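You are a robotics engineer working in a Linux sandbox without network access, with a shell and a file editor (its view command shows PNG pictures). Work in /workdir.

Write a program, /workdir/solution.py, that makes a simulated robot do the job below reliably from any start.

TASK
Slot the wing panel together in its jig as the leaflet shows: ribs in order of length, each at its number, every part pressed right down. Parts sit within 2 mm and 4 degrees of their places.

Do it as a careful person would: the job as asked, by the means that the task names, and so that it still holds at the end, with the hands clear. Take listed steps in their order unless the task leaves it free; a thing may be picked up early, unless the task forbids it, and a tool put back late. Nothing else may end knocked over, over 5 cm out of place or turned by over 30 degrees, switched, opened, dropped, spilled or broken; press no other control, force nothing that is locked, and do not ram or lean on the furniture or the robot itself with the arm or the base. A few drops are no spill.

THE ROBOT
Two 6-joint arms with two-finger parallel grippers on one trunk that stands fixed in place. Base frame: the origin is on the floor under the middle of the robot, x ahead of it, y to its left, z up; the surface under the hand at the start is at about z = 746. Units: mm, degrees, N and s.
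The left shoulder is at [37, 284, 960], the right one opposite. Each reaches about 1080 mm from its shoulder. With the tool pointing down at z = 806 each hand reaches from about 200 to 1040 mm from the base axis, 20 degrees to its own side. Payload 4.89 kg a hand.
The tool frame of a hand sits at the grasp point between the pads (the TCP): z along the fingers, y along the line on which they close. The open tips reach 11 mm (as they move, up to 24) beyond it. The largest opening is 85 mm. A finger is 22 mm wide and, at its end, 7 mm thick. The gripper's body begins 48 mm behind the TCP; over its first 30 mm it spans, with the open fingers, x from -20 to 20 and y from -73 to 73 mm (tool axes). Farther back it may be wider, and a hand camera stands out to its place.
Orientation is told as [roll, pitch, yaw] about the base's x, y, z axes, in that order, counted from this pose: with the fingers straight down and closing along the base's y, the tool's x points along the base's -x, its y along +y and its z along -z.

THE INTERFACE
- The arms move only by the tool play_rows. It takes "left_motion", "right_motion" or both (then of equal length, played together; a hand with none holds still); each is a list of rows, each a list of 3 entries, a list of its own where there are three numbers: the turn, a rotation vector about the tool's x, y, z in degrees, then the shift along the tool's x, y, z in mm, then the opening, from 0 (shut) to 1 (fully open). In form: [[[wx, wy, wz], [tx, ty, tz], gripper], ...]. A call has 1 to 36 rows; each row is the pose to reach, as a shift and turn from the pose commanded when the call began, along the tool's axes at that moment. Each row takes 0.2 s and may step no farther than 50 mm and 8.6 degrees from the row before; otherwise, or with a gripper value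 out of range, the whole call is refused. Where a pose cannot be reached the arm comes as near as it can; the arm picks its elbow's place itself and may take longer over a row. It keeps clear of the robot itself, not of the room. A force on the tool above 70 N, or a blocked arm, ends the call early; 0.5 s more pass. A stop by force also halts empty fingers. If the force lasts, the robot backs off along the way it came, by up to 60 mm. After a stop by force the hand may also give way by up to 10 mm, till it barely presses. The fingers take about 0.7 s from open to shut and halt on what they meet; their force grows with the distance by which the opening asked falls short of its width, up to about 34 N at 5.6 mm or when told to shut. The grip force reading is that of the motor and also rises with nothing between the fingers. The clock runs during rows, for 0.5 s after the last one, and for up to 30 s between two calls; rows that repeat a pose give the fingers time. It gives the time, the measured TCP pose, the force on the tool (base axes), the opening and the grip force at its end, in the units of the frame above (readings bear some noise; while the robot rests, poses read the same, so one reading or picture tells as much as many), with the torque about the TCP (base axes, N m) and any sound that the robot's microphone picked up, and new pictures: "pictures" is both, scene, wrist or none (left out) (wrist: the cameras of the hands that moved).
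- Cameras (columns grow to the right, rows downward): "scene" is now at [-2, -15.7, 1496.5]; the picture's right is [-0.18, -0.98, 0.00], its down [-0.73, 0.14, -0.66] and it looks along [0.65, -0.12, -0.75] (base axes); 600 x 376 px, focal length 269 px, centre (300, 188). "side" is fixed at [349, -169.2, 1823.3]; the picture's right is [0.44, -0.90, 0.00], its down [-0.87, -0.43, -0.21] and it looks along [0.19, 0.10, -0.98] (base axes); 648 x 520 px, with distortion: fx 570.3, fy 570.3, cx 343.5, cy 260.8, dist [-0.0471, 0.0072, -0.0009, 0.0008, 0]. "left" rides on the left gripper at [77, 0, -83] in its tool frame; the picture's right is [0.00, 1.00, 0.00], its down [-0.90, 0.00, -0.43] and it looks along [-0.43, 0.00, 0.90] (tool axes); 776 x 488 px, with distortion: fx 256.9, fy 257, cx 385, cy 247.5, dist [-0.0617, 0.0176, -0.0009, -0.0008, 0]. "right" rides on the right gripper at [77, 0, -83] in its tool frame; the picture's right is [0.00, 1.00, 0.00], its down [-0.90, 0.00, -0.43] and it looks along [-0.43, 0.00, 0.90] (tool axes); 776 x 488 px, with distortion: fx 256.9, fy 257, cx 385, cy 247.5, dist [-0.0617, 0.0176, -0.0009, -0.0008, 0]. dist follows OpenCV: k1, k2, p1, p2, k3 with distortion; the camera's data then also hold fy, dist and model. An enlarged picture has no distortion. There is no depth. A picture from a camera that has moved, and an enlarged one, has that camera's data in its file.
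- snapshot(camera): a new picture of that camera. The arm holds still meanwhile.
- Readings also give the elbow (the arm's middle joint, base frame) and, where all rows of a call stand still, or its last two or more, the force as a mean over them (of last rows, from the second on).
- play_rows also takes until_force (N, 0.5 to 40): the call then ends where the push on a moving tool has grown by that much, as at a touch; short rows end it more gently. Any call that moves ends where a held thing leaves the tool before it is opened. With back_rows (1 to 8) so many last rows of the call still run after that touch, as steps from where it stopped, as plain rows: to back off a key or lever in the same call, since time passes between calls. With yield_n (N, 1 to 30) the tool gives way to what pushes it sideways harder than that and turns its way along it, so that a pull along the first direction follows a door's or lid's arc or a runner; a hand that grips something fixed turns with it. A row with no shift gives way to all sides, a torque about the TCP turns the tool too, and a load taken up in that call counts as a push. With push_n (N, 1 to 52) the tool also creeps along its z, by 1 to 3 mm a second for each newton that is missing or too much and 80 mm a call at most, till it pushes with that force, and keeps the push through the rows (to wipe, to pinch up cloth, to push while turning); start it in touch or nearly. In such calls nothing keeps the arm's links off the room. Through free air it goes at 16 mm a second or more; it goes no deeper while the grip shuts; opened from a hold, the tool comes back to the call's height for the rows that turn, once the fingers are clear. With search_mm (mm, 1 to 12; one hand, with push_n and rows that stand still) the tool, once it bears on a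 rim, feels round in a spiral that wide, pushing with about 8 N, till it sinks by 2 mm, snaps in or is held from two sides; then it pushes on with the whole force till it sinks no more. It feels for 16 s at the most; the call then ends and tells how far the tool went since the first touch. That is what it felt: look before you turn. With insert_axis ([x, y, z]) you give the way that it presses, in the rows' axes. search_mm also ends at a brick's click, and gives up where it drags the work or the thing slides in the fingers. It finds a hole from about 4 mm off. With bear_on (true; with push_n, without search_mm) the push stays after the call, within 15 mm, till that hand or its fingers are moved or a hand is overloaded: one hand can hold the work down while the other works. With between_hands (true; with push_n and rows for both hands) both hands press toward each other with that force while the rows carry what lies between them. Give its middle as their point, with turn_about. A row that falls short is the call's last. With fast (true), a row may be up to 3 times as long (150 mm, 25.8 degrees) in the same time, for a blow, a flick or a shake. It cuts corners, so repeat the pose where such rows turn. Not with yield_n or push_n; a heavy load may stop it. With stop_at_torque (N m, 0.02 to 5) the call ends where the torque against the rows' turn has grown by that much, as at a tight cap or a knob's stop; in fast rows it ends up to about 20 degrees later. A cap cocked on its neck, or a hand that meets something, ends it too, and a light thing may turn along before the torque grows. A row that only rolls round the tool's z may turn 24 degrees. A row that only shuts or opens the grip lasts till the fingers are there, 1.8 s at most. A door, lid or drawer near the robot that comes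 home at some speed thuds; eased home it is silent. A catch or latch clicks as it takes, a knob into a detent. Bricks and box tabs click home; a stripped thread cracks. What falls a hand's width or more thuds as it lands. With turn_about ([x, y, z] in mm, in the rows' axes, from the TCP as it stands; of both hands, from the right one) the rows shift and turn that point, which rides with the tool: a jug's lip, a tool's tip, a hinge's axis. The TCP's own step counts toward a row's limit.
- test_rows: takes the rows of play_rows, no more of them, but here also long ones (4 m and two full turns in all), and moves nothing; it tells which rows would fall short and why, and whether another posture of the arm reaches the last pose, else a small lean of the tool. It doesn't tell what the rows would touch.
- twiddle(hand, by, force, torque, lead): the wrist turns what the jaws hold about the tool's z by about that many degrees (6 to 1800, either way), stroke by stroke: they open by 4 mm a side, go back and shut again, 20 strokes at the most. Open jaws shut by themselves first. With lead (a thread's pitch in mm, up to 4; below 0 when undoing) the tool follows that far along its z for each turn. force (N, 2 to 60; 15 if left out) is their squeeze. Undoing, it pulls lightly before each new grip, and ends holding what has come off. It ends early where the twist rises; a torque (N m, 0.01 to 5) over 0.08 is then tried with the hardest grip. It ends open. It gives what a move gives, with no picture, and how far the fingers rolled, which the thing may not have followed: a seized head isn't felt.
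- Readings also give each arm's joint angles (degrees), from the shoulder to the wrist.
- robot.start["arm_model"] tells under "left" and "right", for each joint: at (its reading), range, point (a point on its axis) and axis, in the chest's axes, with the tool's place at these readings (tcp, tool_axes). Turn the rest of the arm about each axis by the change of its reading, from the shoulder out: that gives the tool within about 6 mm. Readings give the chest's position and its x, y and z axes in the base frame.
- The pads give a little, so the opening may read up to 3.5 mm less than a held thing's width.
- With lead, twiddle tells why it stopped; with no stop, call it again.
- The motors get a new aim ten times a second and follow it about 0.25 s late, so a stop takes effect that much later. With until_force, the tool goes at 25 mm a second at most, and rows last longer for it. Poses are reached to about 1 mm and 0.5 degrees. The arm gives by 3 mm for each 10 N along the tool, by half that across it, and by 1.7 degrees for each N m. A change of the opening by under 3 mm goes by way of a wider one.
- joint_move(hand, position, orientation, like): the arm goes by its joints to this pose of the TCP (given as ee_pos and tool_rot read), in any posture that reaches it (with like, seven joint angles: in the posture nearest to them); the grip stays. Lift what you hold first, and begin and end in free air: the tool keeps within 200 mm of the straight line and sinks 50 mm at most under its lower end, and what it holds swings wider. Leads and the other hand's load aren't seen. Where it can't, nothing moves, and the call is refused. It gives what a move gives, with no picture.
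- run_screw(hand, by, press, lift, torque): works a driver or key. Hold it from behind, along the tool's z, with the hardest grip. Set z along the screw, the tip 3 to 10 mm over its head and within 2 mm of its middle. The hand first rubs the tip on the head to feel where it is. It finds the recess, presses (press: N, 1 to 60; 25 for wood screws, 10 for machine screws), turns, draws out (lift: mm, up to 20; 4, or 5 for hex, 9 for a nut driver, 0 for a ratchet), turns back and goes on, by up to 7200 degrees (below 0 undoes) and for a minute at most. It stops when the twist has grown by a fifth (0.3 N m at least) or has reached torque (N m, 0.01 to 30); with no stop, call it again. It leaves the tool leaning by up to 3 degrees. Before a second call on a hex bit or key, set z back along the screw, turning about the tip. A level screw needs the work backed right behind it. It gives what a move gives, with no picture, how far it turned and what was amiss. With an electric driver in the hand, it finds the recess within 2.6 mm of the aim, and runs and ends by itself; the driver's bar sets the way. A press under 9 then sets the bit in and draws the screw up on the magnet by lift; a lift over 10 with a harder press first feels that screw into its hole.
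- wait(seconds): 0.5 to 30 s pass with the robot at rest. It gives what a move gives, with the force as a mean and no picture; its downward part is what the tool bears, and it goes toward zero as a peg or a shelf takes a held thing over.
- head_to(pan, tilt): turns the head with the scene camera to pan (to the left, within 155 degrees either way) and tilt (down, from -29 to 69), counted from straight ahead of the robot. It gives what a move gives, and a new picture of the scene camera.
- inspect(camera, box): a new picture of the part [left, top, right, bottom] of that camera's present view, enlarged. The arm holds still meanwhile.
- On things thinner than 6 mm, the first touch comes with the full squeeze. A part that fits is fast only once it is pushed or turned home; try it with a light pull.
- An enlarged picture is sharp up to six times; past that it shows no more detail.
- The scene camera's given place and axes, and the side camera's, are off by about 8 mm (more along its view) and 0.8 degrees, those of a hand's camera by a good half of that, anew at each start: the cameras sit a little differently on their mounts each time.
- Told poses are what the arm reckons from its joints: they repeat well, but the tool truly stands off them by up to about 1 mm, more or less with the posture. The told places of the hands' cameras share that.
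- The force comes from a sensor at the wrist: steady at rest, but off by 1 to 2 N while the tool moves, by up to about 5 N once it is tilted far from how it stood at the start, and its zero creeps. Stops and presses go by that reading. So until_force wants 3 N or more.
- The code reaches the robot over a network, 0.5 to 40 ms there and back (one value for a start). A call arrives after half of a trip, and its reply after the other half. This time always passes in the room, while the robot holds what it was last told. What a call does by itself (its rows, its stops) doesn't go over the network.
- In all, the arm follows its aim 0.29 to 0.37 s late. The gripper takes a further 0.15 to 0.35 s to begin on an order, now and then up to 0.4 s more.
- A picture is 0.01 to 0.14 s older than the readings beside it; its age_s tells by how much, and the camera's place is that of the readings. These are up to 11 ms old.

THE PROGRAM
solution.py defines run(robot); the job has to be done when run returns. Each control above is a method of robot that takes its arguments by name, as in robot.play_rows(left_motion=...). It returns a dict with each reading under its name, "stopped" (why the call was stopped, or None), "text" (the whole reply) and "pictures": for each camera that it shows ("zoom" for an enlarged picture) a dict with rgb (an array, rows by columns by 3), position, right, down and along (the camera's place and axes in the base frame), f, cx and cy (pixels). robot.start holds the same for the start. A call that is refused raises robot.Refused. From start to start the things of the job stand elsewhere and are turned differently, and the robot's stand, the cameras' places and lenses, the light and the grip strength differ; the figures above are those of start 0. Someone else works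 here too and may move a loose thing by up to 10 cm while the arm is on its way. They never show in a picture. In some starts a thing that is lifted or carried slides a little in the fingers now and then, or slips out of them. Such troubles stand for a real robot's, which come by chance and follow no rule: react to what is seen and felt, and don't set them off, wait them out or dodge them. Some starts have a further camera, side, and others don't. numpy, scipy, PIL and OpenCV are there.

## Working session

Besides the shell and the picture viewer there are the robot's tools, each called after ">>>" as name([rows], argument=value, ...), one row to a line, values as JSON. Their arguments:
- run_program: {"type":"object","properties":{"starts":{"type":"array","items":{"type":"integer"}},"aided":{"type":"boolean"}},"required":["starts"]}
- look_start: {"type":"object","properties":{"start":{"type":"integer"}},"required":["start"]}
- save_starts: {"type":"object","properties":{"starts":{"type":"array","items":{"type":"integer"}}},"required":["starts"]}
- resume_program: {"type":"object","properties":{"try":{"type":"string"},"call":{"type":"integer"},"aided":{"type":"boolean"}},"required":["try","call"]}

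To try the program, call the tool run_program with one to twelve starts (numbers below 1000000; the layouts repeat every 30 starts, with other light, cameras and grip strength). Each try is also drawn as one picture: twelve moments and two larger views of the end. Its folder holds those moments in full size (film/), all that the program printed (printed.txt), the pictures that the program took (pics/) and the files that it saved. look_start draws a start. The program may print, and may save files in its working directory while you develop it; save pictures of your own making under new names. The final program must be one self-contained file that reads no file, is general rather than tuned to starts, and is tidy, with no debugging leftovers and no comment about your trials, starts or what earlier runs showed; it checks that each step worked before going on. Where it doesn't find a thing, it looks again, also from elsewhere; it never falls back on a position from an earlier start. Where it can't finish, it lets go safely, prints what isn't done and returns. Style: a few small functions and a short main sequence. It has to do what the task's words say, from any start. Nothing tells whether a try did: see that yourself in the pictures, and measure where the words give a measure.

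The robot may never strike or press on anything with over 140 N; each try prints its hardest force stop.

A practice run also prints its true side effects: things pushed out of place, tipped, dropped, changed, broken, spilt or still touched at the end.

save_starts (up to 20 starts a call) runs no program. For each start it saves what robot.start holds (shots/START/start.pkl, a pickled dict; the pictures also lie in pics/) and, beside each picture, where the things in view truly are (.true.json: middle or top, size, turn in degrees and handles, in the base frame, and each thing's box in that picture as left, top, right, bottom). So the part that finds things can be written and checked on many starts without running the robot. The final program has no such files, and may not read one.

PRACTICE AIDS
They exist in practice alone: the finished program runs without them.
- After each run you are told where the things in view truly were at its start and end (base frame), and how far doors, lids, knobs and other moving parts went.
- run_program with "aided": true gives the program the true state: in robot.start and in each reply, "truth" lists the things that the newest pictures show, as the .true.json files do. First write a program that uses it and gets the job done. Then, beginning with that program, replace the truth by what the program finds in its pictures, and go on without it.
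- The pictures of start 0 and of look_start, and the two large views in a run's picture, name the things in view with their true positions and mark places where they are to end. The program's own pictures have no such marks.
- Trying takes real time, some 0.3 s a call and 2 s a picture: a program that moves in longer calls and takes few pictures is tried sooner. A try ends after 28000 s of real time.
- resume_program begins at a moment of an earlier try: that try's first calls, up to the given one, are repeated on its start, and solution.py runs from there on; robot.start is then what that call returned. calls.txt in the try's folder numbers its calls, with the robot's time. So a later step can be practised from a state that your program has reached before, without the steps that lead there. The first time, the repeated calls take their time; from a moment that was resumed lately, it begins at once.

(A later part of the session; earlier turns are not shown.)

>>> run_program(starts=[708,740,774,805,837,869,878,914,949,983,1020,1056], aided=false)

```text
start 708: the program ran to its end; ended at 645 s after 345 calls; force stops 0; side effects: none; picture: runs/053_start708/film.png
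truly, at the start (base frame, mm): wing rib middle [609.0, 363.0, 766.0], turned -90.0 degrees; wing rib middle [591.0, 336.0, 764.0], turned -90.0 degrees; wing rib middle [622.0, 309.0, 767.0], turned -90.0 degrees; wing rib middle [600.0, 282.0, 765.0], turned -90.0 degrees; wing rib middle [586.0, 255.0, 763.0], turned -90.0 degrees; wing rib middle [613.0, 228.0, 766.0], turned -90.0 degrees; wing rib middle [595.0, 201.0, 764.0], turned -90.0 degrees; wing rib middle [618.0, 174.0, 767.0], turned -90.0 degrees; wing rib middle [604.0, 147.0, 765.0], turned -90.0 degrees; main spar middle [660.0, -312.0, 761.0], turned 0.0 degrees; rear spar middle [642.0, -91.0, 758.0], turned -31.0 degrees; top spar middle [660.0, -374.0, 762.0], turned 0.0 degrees; leading edge strip middle [660.0, -407.0, 758.0], turned 0.0 degrees; trailing edge strip middle [660.0, -446.0, 756.0], turned 0.0 degrees; leaflet middle [914.0, -50.0, 873.0], turned -90.0 degrees; yellow video plug middle [679.0, 445.0, 746.0], turned -90.0 degrees
truly, at the end (base frame, mm): wing rib middle [613.0, -42.0, 765.0], turned -90.0 degrees; wing rib middle [595.0, -194.0, 764.0], turned -90.0 degrees; wing rib middle [626.0, 72.0, 767.0], turned -90.0 degrees; wing rib middle [604.0, -118.0, 765.0], turned -90.0 degrees; wing rib middle [590.0, -232.0, 763.0], turned -90.0 degrees; wing rib middle [617.0, -4.0, 766.0], turned -90.0 degrees; wing rib middle [599.0, -156.0, 764.0], turned -90.0 degrees; wing rib middle [622.0, 34.0, 767.0], turned -90.0 degrees; wing rib middle [608.0, -80.0, 765.0], turned -90.0 degrees; main spar middle [564.0, -80.0, 761.0], turned -90.0 degrees; rear spar middle [610.0, -80.0, 758.0], turned -90.0 degrees; top spar middle [587.0, -80.0, 773.0], turned -90.0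 degrees; leading edge strip middle [535.0, -80.0, 758.0], turned -90.0 degrees; trailing edge strip middle [684.0, -80.0, 756.0], turned -103.0 degrees; yellow video lead middle [586.0, 469.0, 743.0]; red power lead middle [558.0, 625.0, 742.0]
The wing panel is together.

start 740: the program ran to its end; ended at 719 s after 361 calls; force stops 0; side effects: none; picture: runs/053_start740/film.png
truly, at the start (base frame, mm): wing rib middle [609.0, 363.0, 766.0], turned -90.0 degrees; wing rib middle [591.0, 336.0, 764.0], turned -90.0 degrees; wing rib middle [622.0, 309.0, 767.0], turned -90.0 degrees; wing rib middle [600.0, 282.0, 765.0], turned -90.0 degrees; wing rib middle [586.0, 255.0, 763.0], turned -90.0 degrees; wing rib middle [613.0, 228.0, 766.0], turned -90.0 degrees; wing rib middle [595.0, 201.0, 764.0], turned -90.0 degrees; wing rib middle [618.0, 174.0, 767.0], turned -90.0 degrees; wing rib middle [604.0, 147.0, 765.0], turned -90.0 degrees; main spar middle [660.0, -312.0, 761.0], turned 0.0 degrees; rear spar middle [625.0, -131.0, 758.0], turned 28.0 degrees; top spar middle [660.0, -374.0, 762.0], turned 0.0 degrees; leading edge strip middle [660.0, -407.0, 758.0], turned 0.0 degrees; trailing edge strip middle [660.0, -446.0, 756.0], turned 0.0 degrees; yellow video plug middle [679.0, 445.0, 746.0], turned -90.0 degrees; leaflet middle [915.0, -10.0, 873.0], turned -91.0 degrees
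truly, at the end (base frame, mm): wing rib middle [613.0, -42.0, 765.0], turned -90.0 degrees; wing rib middle [595.0, -194.0, 764.0], turned -90.0 degrees; wing rib middle [626.0, 72.0, 767.0], turned -90.0 degrees; wing rib middle [604.0, -118.0, 765.0], turned -90.0 degrees; wing rib middle [590.0, -232.0, 763.0], turned -90.0 degrees; wing rib middle [617.0, -4.0, 766.0], turned -90.0 degrees; wing rib middle [599.0, -156.0, 764.0], turned -90.0 degrees; wing rib middle [622.0, 34.0, 767.0], turned -90.0 degrees; wing rib middle [608.0, -80.0, 765.0], turned -90.0 degrees; main spar middle [564.0, -80.0, 761.0], turned 90.0 degrees; rear spar middle [610.0, -80.0, 758.0], turned 90.0 degrees; top spar middle [587.0, -79.0, 773.0], turned -90.0 degrees; leading edge strip middle [535.0, -80.0, 758.0], turned -90.0 degrees; trailing edge strip middle [684.0, -80.0, 756.0], turned -103.0 degrees; yellow video lead middle [586.0, 469.0, 743.0]; red power lead middle [558.0, 625.0, 742.0]
The wing panel is together.

start 774: the program ran to its end; ended at 746 s after 396 calls; force stops 0; side effects: none; picture: runs/053_start774/film.png
truly, at the start (base frame, mm): wing rib middle [609.0, 363.0, 766.0], turned -90.0 degrees; wing rib middle [591.0, 336.0, 764.0], turned -90.0 degrees; wing rib middle [622.0, 309.0, 767.0], turned -90.0 degrees; wing rib middle [600.0, 282.0, 765.0], turned -90.0 degrees; wing rib middle [586.0, 255.0, 763.0], turned -90.0 degrees; wing rib middle [613.0, 228.0, 766.0], turned -90.0 degrees; wing rib middle [595.0, 201.0, 764.0], turned -90.0 degrees; wing rib middle [618.0, 174.0, 767.0], turned -90.0 degrees; wing rib middle [604.0, 147.0, 765.0], turned -90.0 degrees; main spar middle [660.0, -312.0, 761.0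], turned 0.0 degrees; rear spar middle [578.0, -30.0, 758.0], turned -36.0 degrees; top spar middle [660.0, -374.0, 762.0], turned 0.0 degrees; leading edge strip middle [660.0, -407.0, 758.0], turned 0.0 degrees; trailing edge strip middle [660.0, -446.0, 756.0], turned 0.0 degrees; yellow video lead middle [586.0, 469.0, 743.0]; yellow video plug middle [679.0, 445.0, 746.0], turned -90.0 degrees
truly, at the end (base frame, mm): wing rib middle [613.0, -42.0, 765.0], turned -90.0 degrees; wing rib middle [595.0, -194.0, 764.0], turned -90.0 degrees; wing rib middle [626.0, 72.0, 767.0], turned -90.0 degrees; wing rib middle [604.0, -118.0, 765.0], turned -90.0 degrees; wing rib middle [590.0, -233.0, 763.0], turned -90.0 degrees; wing rib middle [617.0, -4.0, 766.0], turned -90.0 degrees; wing rib middle [599.0, -156.0, 764.0], turned -90.0 degrees; wing rib middle [622.0, 34.0, 767.0], turned -90.0 degrees; wing rib middle [608.0, -80.0, 765.0], turned -90.0 degrees; main spar middle [564.0, -80.0, 761.0], turned -90.0 degrees; rear spar middle [610.0, -80.0, 758.0], turned -90.0 degrees; top spar middle [587.0, -80.0, 773.0], turned -90.0 degrees; leading edge strip middle [535.0, -80.0, 758.0], turned -90.0 degrees; trailing edge strip middle [684.0, -81.0, 756.0], turned -103.0 degrees; yellow video lead middle [586.0, 469.0, 743.0]; red power lead middle [558.0, 625.0, 742.0]
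Looking again: the leading edge has to be taken anew
The wing panel is together.

start 805: the program ran to its end; ended at 790 s after 425 calls; force stops 0; side effects: none; picture: runs/053_start805/film.png
truly, at the start (base frame, mm): wing rib middle [659.0, 463.0, 766.0], turned -90.0 degrees; wing rib middle [641.0, 436.0, 764.0], turned -90.0 degrees; wing rib middle [672.0, 409.0, 767.0], turned -90.0 degrees; wing rib middle [650.0, 382.0, 765.0], turned -90.0 degrees; wing rib middle [636.0, 355.0, 763.0], turned -90.0 degrees; wing rib middle [663.0, 328.0, 766.0], turned -90.0 degrees; wing rib middle [645.0, 301.0, 764.0], turned -90.0 degrees; wing rib middle [668.0, 274.0, 767.0], turned -90.0 degrees; wing rib middle [654.0, 247.0, 765.0], turned -90.0 degrees; main spar middle [710.0, -212.0, 761.0], turned 0.0 degrees; rear spar middle [710.0, -243.0, 758.0], turned 0.0 degrees; top spar middle [710.0, -274.0, 762.0], turned 0.0 degrees; leading edge strip middle [583.0, 23.0, 758.0], turned -13.0 degrees; trailing edge strip middle [710.0, -346.0, 756.0], turned 0.0 degrees; yellow video lead middle [636.0, 569.0, 743.0]; yellow video plug middle [729.0, 545.0, 746.0], turned -90.0 degrees
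truly, at the end (base frame, mm): wing rib middle [663.0, 58.0, 765.0], turned -90.0 degrees; wing rib middle [645.0, -94.0, 764.0], turned -90.0 degrees; wing rib middle [677.0, 172.0, 767.0], turned -90.0 degrees; wing rib middle [654.0, -18.0, 765.0], turned -90.0 degrees; wing rib middle [640.0, -132.0, 763.0], turned -90.0 degrees; wing rib middle [668.0, 96.0, 766.0], turned -90.0 degrees; wing rib middle [649.0, -56.0, 764.0], turned -90.0 degrees; wing rib middle [672.0, 134.0, 767.0], turned -90.0 degrees; wing rib middle [658.0, 20.0, 765.0], turned -90.0 degrees; main spar middle [614.0, 20.0, 761.0], turned 90.0 degrees; rear spar middle [660.0, 20.0, 758.0], turned -90.0 degrees; top spar middle [637.0, 19.0, 773.0], turned -90.0 degrees; leading edge strip middle [585.0, 20.0, 758.0], turned -90.0 degrees; trailing edge strip middle [734.0, 19.0, 756.0], turned -103.0 degrees; yellow video lead middle [636.0, 569.0, 743.0]; red power lead middle [608.0, 725.0, 742.0]
Looking again: the rear spar slipped out of the fingers
Looking again: the rib 9 was not recognised in the fingers
The wing panel is together.

start 837: the program ran to its end; ended at 679 s after 361 calls; force stops 0; side effects: none; picture: runs/053_start837/film.png
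truly, at the start (base frame, mm): wing rib middle [609.0, 413.0, 766.0], turned -90.0 degrees; wing rib middle [591.0, 386.0, 764.0], turned -90.0 degrees; wing rib middle [622.0, 359.0, 767.0], turned -90.0 degrees; wing rib middle [600.0, 332.0, 765.0], turned -90.0 degrees; wing rib middle [586.0, 305.0, 763.0], turned -90.0 degrees; wing rib middle [613.0, 278.0, 766.0], turned -90.0 degrees; wing rib middle [595.0, 251.0, 764.0], turned -90.0 degrees; wing rib middle [618.0, 224.0, 767.0], turned -90.0 degrees; wing rib middle [604.0, 197.0, 765.0], turned -90.0 degrees; main spar middle [660.0, -262.0, 761.0], turned 0.0 degrees; rear spar middle [589.0, -78.0, 758.0], turned 155.0 degrees; top spar middle [655.0, -235.0, 750.0], turned 0.0 degrees; leading edge strip middle [718.0, -481.0, 746.0], turned 10.0 degrees; trailing edge strip middle [660.0, -396.0, 756.0], turned 0.0 degrees; yellow video plug middle [679.0, 495.0, 746.0], turned -90.0 degrees; yellow video lead middle [586.0, 519.0, 743.0]
truly, at the end (base frame, mm): wing rib middle [613.0, 8.0, 765.0], turned -90.0 degrees; wing rib middle [595.0, -144.0, 764.0], turned -90.0 degrees; wing rib middle [626.0, 121.0, 767.0], turned -90.0 degrees; wing rib middle [604.0, -68.0, 765.0], turned -90.0 degrees; wing rib middle [590.0, -183.0, 763.0], turned -90.0 degrees; wing rib middle [617.0, 46.0, 766.0], turned -90.0 degrees; wing rib middle [599.0, -106.0, 764.0], turned -90.0 degrees; wing rib middle [622.0, 84.0, 767.0], turned -90.0 degrees; wing rib middle [608.0, -30.0, 765.0], turned -90.0 degrees; main spar middle [564.0, -31.0, 761.0], turned -90.0 degrees; rear spar middle [610.0, -31.0, 758.0], turned 90.0 degrees; top spar middle [586.0, -30.0, 773.0], turned -90.0 degrees; leading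 edge strip middle [535.0, -30.0, 758.0], turned -90.0 degrees; trailing edge strip middle [684.0, -31.0, 756.0], turned -103.0 degrees; yellow video lead middle [586.0, 519.0, 743.0]; red power lead middle [558.0, 675.0, 742.0]
The wing panel is together.

start 869: the program ran to its end; ended at 679 s after 364 calls; force stops 0; side effects: none; picture: runs/053_start869/film.png
truly, at the start (base frame, mm): wing rib middle [709.0, 363.0, 766.0], turned -90.0 degrees; wing rib middle [691.0, 336.0, 764.0], turned -90.0 degrees; wing rib middle [722.0, 309.0, 767.0], turned -90.0 degrees; wing rib middle [700.0, 282.0, 765.0], turned -90.0 degrees; wing rib middle [686.0, 255.0, 763.0], turned -90.0 degrees; wing rib middle [713.0, 228.0, 766.0], turned -90.0 degrees; wing rib middle [695.0, 201.0, 764.0], turned -90.0 degrees; wing rib middle [718.0, 174.0, 767.0], turned -90.0 degrees; wing rib middle [704.0, 147.0, 765.0], turned -90.0 degrees; main spar middle [760.0, -312.0, 761.0], turned 0.0 degrees; rear spar middle [708.0, -88.0, 758.0], turned 137.0 degrees; top spar middle [760.0, -374.0, 762.0], turned 0.0 degrees; leading edge strip middle [760.0, -407.0, 758.0], turned 0.0 degrees; trailing edge strip middle [760.0, -446.0, 756.0], turned 0.0 degrees; yellow video lead middle [686.0, 469.0, 743.0]; yellow video plug middle [779.0, 445.0, 746.0], turned -90.0 degrees
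truly, at the end (base frame, mm): wing rib middle [713.0, -42.0, 765.0], turned -90.0 degrees; wing rib middle [695.0, -194.0, 764.0], turned -90.0 degrees; wing rib middle [727.0, 72.0, 767.0], turned -90.0 degrees; wing rib middle [704.0, -118.0, 765.0], turned -90.0 degrees; wing rib middle [690.0, -232.0, 763.0], turned -89.0 degrees; wing rib middle [718.0, -4.0, 766.0], turned -90.0 degrees; wing rib middle [699.0, -156.0, 764.0], turned -90.0 degrees; wing rib middle [722.0, 34.0, 767.0], turned -90.0 degrees; wing rib middle [708.0, -80.0, 765.0], turned -90.0 degrees; main spar middle [664.0, -80.0, 761.0], turned 90.0 degrees; rear spar middle [710.0, -80.0, 758.0], turned -90.0 degrees; top spar middle [687.0, -79.0, 773.0], turned -90.0 degrees; leading edge strip middle [635.0, -80.0, 758.0], turned -90.0 degrees; trailing edge strip middle [784.0, -81.0, 756.0], turned -103.0 degrees; red power lead middle [658.0, 625.0, 742.0]; yellow video lead middle [686.0, 469.0, 743.0]
The wing panel is together.

start 878: the program ran to its end; ended at 743 s after 395 calls; force stops 0; side effects: none; picture: runs/053_start878/film.png
truly, at the start (base frame, mm): wing rib middle [609.0, 413.0, 766.0], turned -90.0 degrees; wing rib middle [591.0, 386.0, 764.0], turned -90.0 degrees; wing rib middle [622.0, 359.0, 767.0], turned -90.0 degrees; wing rib middle [600.0, 332.0, 765.0], turned -90.0 degrees; wing rib middle [586.0, 305.0, 763.0], turned -90.0 degrees; wing rib middle [613.0, 278.0, 766.0], turned -90.0 degrees; wing rib middle [595.0, 251.0, 764.0], turned -90.0 degrees; wing rib middle [618.0, 224.0, 767.0], turned -90.0 degrees; wing rib middle [604.0, 197.0, 765.0], turned -90.0 degrees; main spar middle [660.0, -262.0, 761.0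], turned 0.0 degrees; rear spar middle [601.0, -470.0, 746.0], turned 177.0 degrees; top spar middle [660.0, -324.0, 762.0], turned 0.0 degrees; leading edge strip middle [660.0, -357.0, 758.0], turned 0.0 degrees; trailing edge strip middle [660.0, -396.0, 756.0], turned 0.0 degrees; yellow video plug middle [679.0, 495.0, 746.0], turned -90.0 degrees; yellow video lead middle [586.0, 519.0, 743.0]
truly, at the end (base frame, mm): wing rib middle [613.0, 8.0, 765.0], turned -90.0 degrees; wing rib middle [595.0, -144.0, 764.0], turned -90.0 degrees; wing rib middle [627.0, 122.0, 767.0], turned -90.0 degrees; wing rib middle [604.0, -68.0, 765.0], turned -90.0 degrees; wing rib middle [590.0, -182.0, 763.0], turned -90.0 degrees; wing rib middle [617.0, 46.0, 766.0], turned -90.0 degrees; wing rib middle [599.0, -105.0, 764.0], turned -90.0 degrees; wing rib middle [622.0, 84.0, 767.0], turned -90.0 degrees; wing rib middle [608.0, -30.0, 765.0], turned -90.0 degrees; main spar middle [564.0, -30.0, 761.0], turned 90.0 degrees; rear spar middle [610.0, -30.0, 758.0], turned -90.0 degrees; top spar middle [587.0, -29.0, 773.0], turned -90.0 degrees; leading edge strip middle [535.0, -30.0, 758.0], turned -90.0 degrees; trailing edge strip middle [684.0, -30.0, 756.0], turned -103.0 degrees; yellow video lead middle [586.0, 519.0, 743.0]; red power lead middle [558.0, 675.0, 742.0]
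Looking again: the leading edge slipped out of the fingers
Looking again: the rib 4 is not down in its place
The wing panel is together.

start 914: the program ran to its end; ended at 803 s after 413 calls; force stops 0; side effects: none; picture: runs/053_start914/film.png
truly, at the start (base frame, mm): wing rib middle [708.0, 263.0, 766.0], turned -90.0 degrees; wing rib middle [690.0, 236.0, 764.0], turned -90.0 degrees; wing rib middle [722.0, 209.0, 767.0], turned -90.0 degrees; wing rib middle [699.0, 182.0, 765.0], turned -90.0 degrees; wing rib middle [686.0, 155.0, 763.0], turned -90.0 degrees; wing rib middle [713.0, 128.0, 766.0], turned -90.0 degrees; wing rib middle [695.0, 101.0, 764.0], turned -90.0 degrees; wing rib middle [717.0, 74.0, 767.0], turned -90.0 degrees; wing rib middle [704.0, 47.0, 765.0], turned -90.0 degrees; main spar middle [760.0, -412.0, 761.0], turned 0.0 degrees; rear spar middle [663.0, -207.0, 758.0], turned 164.0 degrees; top spar middle [760.0, -474.0, 762.0], turned 0.0 degrees; leading edge strip middle [760.0, -507.0, 758.0], turned 0.0 degrees; trailing edge strip middle [760.0, -546.0, 756.0], turned 0.0 degrees; yellow video lead middle [686.0, 370.0, 743.0]; yellow video plug middle [778.0, 345.0, 746.0], turned -90.0 degrees
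truly, at the end (base frame, mm): wing rib middle [713.0, -142.0, 765.0], turned -90.0 degrees; wing rib middle [695.0, -294.0, 764.0], turned -90.0 degrees; wing rib middle [726.0, -28.0, 767.0], turned -90.0 degrees; wing rib middle [704.0, -218.0, 765.0], turned -90.0 degrees; wing rib middle [690.0, -332.0, 763.0], turned -90.0 degrees; wing rib middle [717.0, -104.0, 766.0], turned -90.0 degrees; wing rib middle [699.0, -256.0, 764.0], turned -90.0 degrees; wing rib middle [722.0, -66.0, 767.0], turned -90.0 degrees; wing rib middle [708.0, -180.0, 765.0], turned -90.0 degrees; main spar middle [664.0, -180.0, 761.0], turned -90.0 degrees; rear spar middle [710.0, -180.0, 758.0], turned -90.0 degrees; top spar middle [687.0, -179.0, 773.0], turned -90.0 degrees; leading edge strip middle [635.0, -180.0, 758.0], turned -90.0 degrees; trailing edge strip middle [784.0, -180.0, 756.0], turned -103.0 degrees; red power lead middle [658.0, 525.0, 742.0]; yellow video lead middle [686.0, 370.0, 743.0]
Looking again: the rear spar is no longer where it was
Looking again: the rib 7 slipped out of the fingers
The wing panel is together.

start 949: the program ran to its end; ended at 690 s after 366 calls; force stops 0; side effects: none; picture: runs/053_start949/film.png
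truly, at the start (base frame, mm): wing rib middle [659.0, 413.0, 766.0], turned -90.0 degrees; wing rib middle [641.0, 386.0, 764.0], turned -90.0 degrees; wing rib middle [672.0, 359.0, 767.0], turned -90.0 degrees; wing rib middle [650.0, 332.0, 765.0], turned -90.0 degrees; wing rib middle [636.0, 305.0, 763.0], turned -90.0 degrees; wing rib middle [663.0, 278.0, 766.0], turned -90.0 degrees; wing rib middle [645.0, 251.0, 764.0], turned -90.0 degrees; wing rib middle [668.0, 224.0, 767.0], turned -90.0 degrees; wing rib middle [654.0, 197.0, 765.0], turned -90.0 degrees; main spar middle [710.0, -262.0, 761.0], turned 0.0 degrees; rear spar middle [685.0, -103.0, 758.0], turned -171.0 degrees; top spar middle [710.0, -324.0, 762.0], turned 0.0 degrees; leading edge strip middle [796.0, -465.0, 746.0], turned -172.0 degrees; trailing edge strip middle [710.0, -396.0, 756.0], turned 0.0 degrees; yellow video plug middle [729.0, 495.0, 746.0], turned -90.0 degrees; yellow video lead middle [636.0, 519.0, 743.0]
truly, at the end (base frame, mm): wing rib middle [663.0, 8.0, 765.0], turned -90.0 degrees; wing rib middle [645.0, -144.0, 764.0], turned -90.0 degrees; wing rib middle [676.0, 122.0, 767.0], turned -90.0 degrees; wing rib middle [654.0, -68.0, 765.0], turned -90.0 degrees; wing rib middle [640.0, -182.0, 763.0], turned -90.0 degrees; wing rib middle [667.0, 46.0, 766.0], turned -90.0 degrees; wing rib middle [649.0, -106.0, 764.0], turned -90.0 degrees; wing rib middle [672.0, 84.0, 767.0], turned -90.0 degrees; wing rib middle [658.0, -30.0, 765.0], turned -90.0 degrees; main spar middle [614.0, -30.0, 761.0], turned -90.0 degrees; rear spar middle [660.0, -30.0, 758.0], turned 90.0 degrees; top spar middle [637.0, -30.0, 773.0], turned -90.0 degrees;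 leading edge strip middle [585.0, -30.0, 758.0], turned -90.0 degrees; trailing edge strip middle [734.0, -31.0, 756.0], turned -103.0 degrees; yellow video lead middle [636.0, 519.0, 743.0]; red power lead middle [608.0, 675.0, 742.0]
The wing panel is together.

start 983: the program ran to its end; ended at 651 s after 356 calls; force stops 0; side effects: none; picture: runs/053_start983/film.png
truly, at the start (base frame, mm): wing rib middle [659.0, 463.0, 766.0], turned -90.0 degrees; wing rib middle [641.0, 436.0, 764.0], turned -90.0 degrees; wing rib middle [672.0, 409.0, 767.0], turned -90.0 degrees; wing rib middle [650.0, 382.0, 765.0], turned -90.0 degrees; wing rib middle [636.0, 355.0, 763.0], turned -90.0 degrees; wing rib middle [683.0, 328.0, 766.0], turned -91.0 degrees; wing rib middle [645.0, 301.0, 764.0], turned -90.0 degrees; wing rib middle [668.0, 274.0, 767.0], turned -90.0 degrees; wing rib middle [654.0, 247.0, 765.0], turned -90.0 degrees; main spar middle [710.0, -212.0, 761.0], turned 0.0 degrees; rear spar middle [710.0, -243.0, 758.0], turned 0.0 degrees; top spar middle [710.0, -274.0, 762.0], turned 0.0 degrees; leading edge strip middle [710.0, -307.0, 758.0], turned 0.0 degrees; trailing edge strip middle [710.0, -346.0, 756.0], turned 0.0 degrees; yellow video plug middle [729.0, 545.0, 746.0], turned -90.0 degrees; yellow video lead middle [636.0, 569.0, 743.0]
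truly, at the end (base frame, mm): wing rib middle [663.0, 58.0, 765.0], turned -90.0 degrees; wing rib middle [645.0, -94.0, 764.0], turned -90.0 degrees; wing rib middle [677.0, 172.0, 767.0], turned -90.0 degrees; wing rib middle [654.0, -18.0, 765.0], turned -90.0 degrees; wing rib middle [640.0, -132.0, 763.0], turned -90.0 degrees; wing rib middle [667.0, 96.0, 766.0], turned -90.0 degrees; wing rib middle [649.0, -56.0, 764.0], turned -90.0 degrees; wing rib middle [672.0, 134.0, 767.0], turned -90.0 degrees; wing rib middle [658.0, 20.0, 765.0], turned -90.0 degrees; main spar middle [614.0, 19.0, 761.0], turned 90.0 degrees; rear spar middle [660.0, 20.0, 758.0], turned -90.0 degrees; top spar middle [637.0, 19.0, 773.0], turned -90.0 degrees; leading edge strip middle [585.0, 20.0, 758.0], turned -90.0 degrees; trailing edge strip middle [734.0, 20.0, 756.0], turned -103.0 degrees; yellow video lead middle [636.0, 569.0, 743.0]; red power lead middle [608.0, 725.0, 742.0]
The wing panel is together.

start 1020: the program ran to its end; ended at 714 s after 366 calls; force stops 0; side effects: none; picture: runs/053_start1020/film.png
truly, at the start (base frame, mm): wing rib middle [608.0, 263.0, 766.0], turned -90.0 degrees; wing rib middle [590.0, 236.0, 764.0], turned -90.0 degrees; wing rib middle [622.0, 209.0, 767.0], turned -90.0 degrees; wing rib middle [599.0, 182.0, 765.0], turned -90.0 degrees; wing rib middle [586.0, 155.0, 763.0], turned -90.0 degrees; wing rib middle [613.0, 128.0, 766.0], turned -90.0 degrees; wing rib middle [595.0, 101.0, 764.0], turned -90.0 degrees; wing rib middle [617.0, 74.0, 767.0], turned -90.0 degrees; wing rib middle [604.0, 47.0, 765.0], turned -90.0 degrees; main spar middle [660.0, -412.0, 761.0], turned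 0.0 degrees; rear spar middle [599.0, -203.0, 758.0], turned -34.0 degrees; top spar middle [660.0, -474.0, 762.0], turned 0.0 degrees; leading edge strip middle [660.0, -507.0, 758.0], turned 0.0 degrees; trailing edge strip middle [660.0, -546.0, 756.0], turned 0.0 degrees; yellow video lead middle [586.0, 370.0, 743.0]; yellow video plug middle [678.0, 345.0, 746.0], turned -90.0 degrees
truly, at the end (base frame, mm): wing rib middle [613.0, -142.0, 765.0], turned -90.0 degrees; wing rib middle [595.0, -294.0, 764.0], turned -90.0 degrees; wing rib middle [626.0, -28.0, 767.0], turned -90.0 degrees; wing rib middle [604.0, -218.0, 765.0], turned -90.0 degrees; wing rib middle [590.0, -332.0, 763.0], turned -90.0 degrees; wing rib middle [617.0, -104.0, 766.0], turned -90.0 degrees; wing rib middle [599.0, -256.0, 764.0], turned -90.0 degrees; wing rib middle [622.0, -66.0, 767.0], turned -90.0 degrees; wing rib middle [608.0, -180.0, 765.0], turned -90.0 degrees; main spar middle [564.0, -180.0, 761.0], turned -90.0 degrees; rear spar middle [610.0, -180.0, 758.0], turned -90.0 degrees; top spar middle [587.0, -180.0, 773.0], turned -90.0 degrees; leading edge strip middle [535.0, -180.0, 758.0], turned -90.0 degrees; trailing edge strip middle [684.0, -180.0, 756.0], turned -103.0 degrees; red power lead middle [558.0, 525.0, 742.0]; yellow video lead middle [586.0, 370.0, 743.0]
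The wing panel is together.

start 1056: the program ran to its end; ended at 668 s after 351 calls; force stops 0; side effects: none; picture: runs/053_start1056/film.png
truly, at the start (base frame, mm): wing rib middle [609.0, 463.0, 766.0], turned -90.0 degrees; wing rib middle [591.0, 436.0, 764.0], turned -90.0 degrees; wing rib middle [622.0, 409.0, 767.0], turned -90.0 degrees; wing rib middle [600.0, 382.0, 765.0], turned -90.0 degrees; wing rib middle [586.0, 355.0, 763.0], turned -90.0 degrees; wing rib middle [613.0, 328.0, 766.0], turned -90.0 degrees; wing rib middle [595.0, 301.0, 764.0], turned -90.0 degrees; wing rib middle [618.0, 274.0, 767.0], turned -90.0 degrees; wing rib middle [604.0, 247.0, 765.0], turned -90.0 degrees; main spar middle [660.0, -212.0, 761.0], turned 0.0 degrees; rear spar middle [588.0, -416.0, 746.0], turned 172.0 degrees; top spar middle [660.0, -274.0, 762.0], turned 0.0 degrees; leading edge strip middle [660.0, -307.0, 758.0], turned 0.0 degrees; trailing edge strip middle [660.0, -346.0, 756.0], turned 0.0 degrees; yellow video plug middle [679.0, 545.0, 746.0], turned -90.0 degrees; yellow video lead middle [586.0, 569.0, 743.0]
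truly, at the end (base frame, mm): wing rib middle [613.0, 58.0, 765.0], turned -90.0 degrees; wing rib middle [595.0, -94.0, 764.0], turned -90.0 degrees; wing rib middle [627.0, 172.0, 767.0], turned -90.0 degrees; wing rib middle [604.0, -18.0, 765.0], turned -90.0 degrees; wing rib middle [590.0, -132.0, 763.0], turned -90.0 degrees; wing rib middle [618.0, 96.0, 766.0], turned -90.0 degrees; wing rib middle [599.0, -56.0, 764.0], turned -90.0 degrees; wing rib middle [622.0, 134.0, 767.0], turned -90.0 degrees; wing rib middle [609.0, 20.0, 765.0], turned -90.0 degrees; main spar middle [564.0, 20.0, 761.0], turned 90.0 degrees; rear spar middle [610.0, 20.0, 758.0], turned -90.0 degrees; top spar middle [587.0, 20.0, 773.0], turned -90.0 degrees; leading edge strip middle [535.0, 20.0, 758.0], turned -90.0 degrees; trailing edge strip middle [684.0, 19.0, 756.0], turned -103.0 degrees; yellow video lead middle [586.0, 569.0, 743.0]; yellow video plug middle [679.0, 545.0, 746.0], turned -90.0 degrees
The wing panel is together.
```

```bash
cd /workdir && python - <<'E'
import numpy as np, glob
from PIL import Image, ImageDraw
order=[4,8,1,6,9,3,7,2,5]
R={708:((540,-80),"613,-42,765 595,-194,764 626,72,767 604,-118,765 590,-232,763 617,-4,766 599,-156,764 622,34,767 608,-80,765 564,-80,761 610,-80,758 587,-80,773 535,-80,758 684,-80,756"),
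740:((540,-80),"613,-42,765 595,-194,764 626,72,767 604,-118,765 590,-232,763 617,-4,766 599,-156,764 622,34,767 608,-80,765 564,-80,761 610,-80,758 587,-79,773 535,-80,758 684,-80,756"),
774:((540,-80),"613,-42,765 595,-194,764 626,72,767 604,-118,765 590,-233,763 617,-4,766 599,-156,764 622,34,767 608,-80,765 564,-80,761 610,-80,758 587,-80,773 535,-80,758 684,-81,756"),
805:((590,20),"663,58,765 645,-94,764 677,172,767 654,-18,765 640,-132,763 668,96,766 649,-56,764 672,134,767 658,20,765 614,20,761 660,20,758 637,19,773 585,20,758 734,19,756"),
837:((540,-30),"613,8,765 595,-144,764 626,121,767 604,-68,765 590,-183,763 617,46,766 599,-106,764 622,84,767 608,-30,765 564,-31,761 610,-31,758 586,-30,773 535,-30,758 684,-31,756"),
869:((640,-80),"713,-42,765 695,-194,764 727,72,767 704,-118,765 690,-232,763 718,-4,766 699,-156,764 722,34,767 708,-80,765 664,-80,761 710,-80,758 687,-79,773 635,-80,758 784,-81,756"),
878:((540,-30),"613,8,765 595,-144,764 627,122,767 604,-68,765 590,-182,763 617,46,766 599,-105,764 622,84,767 608,-30,765 564,-30,761 610,-30,758 587,-29,773 535,-30,758 684,-30,756"),
914:((640,-180),"713,-142,765 695,-294,764 726,-28,767 704,-218,765 690,-332,763 717,-104,766 699,-256,764 722,-66,767 708,-180,765 664,-180,761 710,-180,758 687,-179,773 635,-180,758 784,-180,756"),
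949:((590,-30),"663,8,765 645,-144,764 676,122,767 654,-68,765 640,-182,763 667,46,766 649,-106,764 672,84,767 658,-30,765 614,-30,761 660,-30,758 637,-30,773 585,-30,758 734,-31,756"),
983:((590,20),"663,58,765 645,-94,764 677,172,767 654,-18,765 640,-132,763 667,96,766 649,-56,764 672,134,767 658,20,765 614,19,761 660,20,758 637,19,773 585,20,758 734,20,756"),
1020:((540,-180),"613,-142,765 595,-294,764 626,-28,767 604,-218,765 590,-332,763 617,-104,766 599,-256,764 622,-66,767 608,-180,765 564,-180,761 610,-180,758 587,-180,773 535,-180,758 684,-180,756"),
1056:((540,20),"613,58,765 595,-94,764 627,172,767 604,-18,765 590,-132,763 618,96,766 599,-56,764 622,134,767 609,20,765 564,20,761 610,20,758 587,20,773 535,20,758 684,19,756")}
M=Image.new('RGB',(1600,750))
for i,(s,((ox,oy),t)) in enumerate(R.items()):
    got=np.array([[float(v) for v in p.split(',')] for p in t.split()])
    want=[(ox+.6+(180-9*k)/2,oy+152-38*(k-1),752+(31-k)/2) for k in order]
    want+=[(ox+24,oy,761),(ox+70,oy,758.5),(ox+46,oy,773),(ox-5,oy,758),(ox+144.2,oy,756.2)]
    e=got-np.array(want)
    print(s,'%.1f/%.1f'%(np.linalg.norm(e,axis=1).max(),e[:,2].max()),end='  ')
    im=Image.open(sorted(glob.glob(f'runs/053_start{s}/pics/*_zoom.png'))[-2]).convert('RGB'); im.thumbnail((400,250)); ImageDraw.Draw(im).text((4,4),str(s),fill='red'); M.paste(im,((i%4)*400,(i//4)*250))
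M.save('dev/m53.png')
E
cmp solution.py dev/final3.py && cmp solution.py runs/053_start708/solution.py && echo 'solution.py is the tried file'
```

```text
708 1.0/0.5  740 1.4/0.5  774 1.0/0.5  805 1.4/0.5  837 1.1/0.5  869 1.4/0.5  878 1.4/0.5  914 1.4/0.5  949 1.0/0.5  983 1.4/0.5  1020 1.0/0.5  1056 1.0/0.5  solution.py is the tried file
```

View /workdir/dev/m53.png

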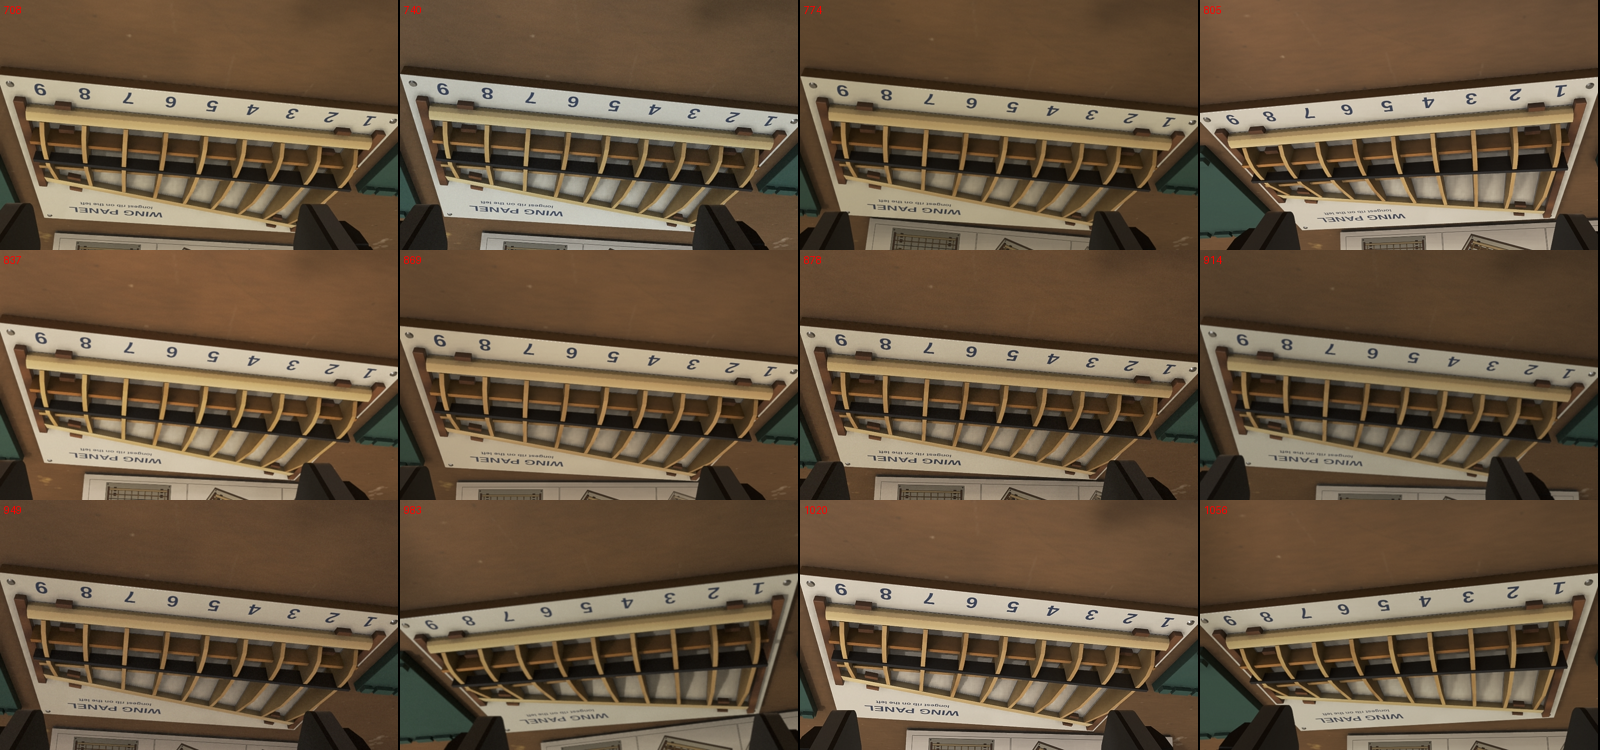

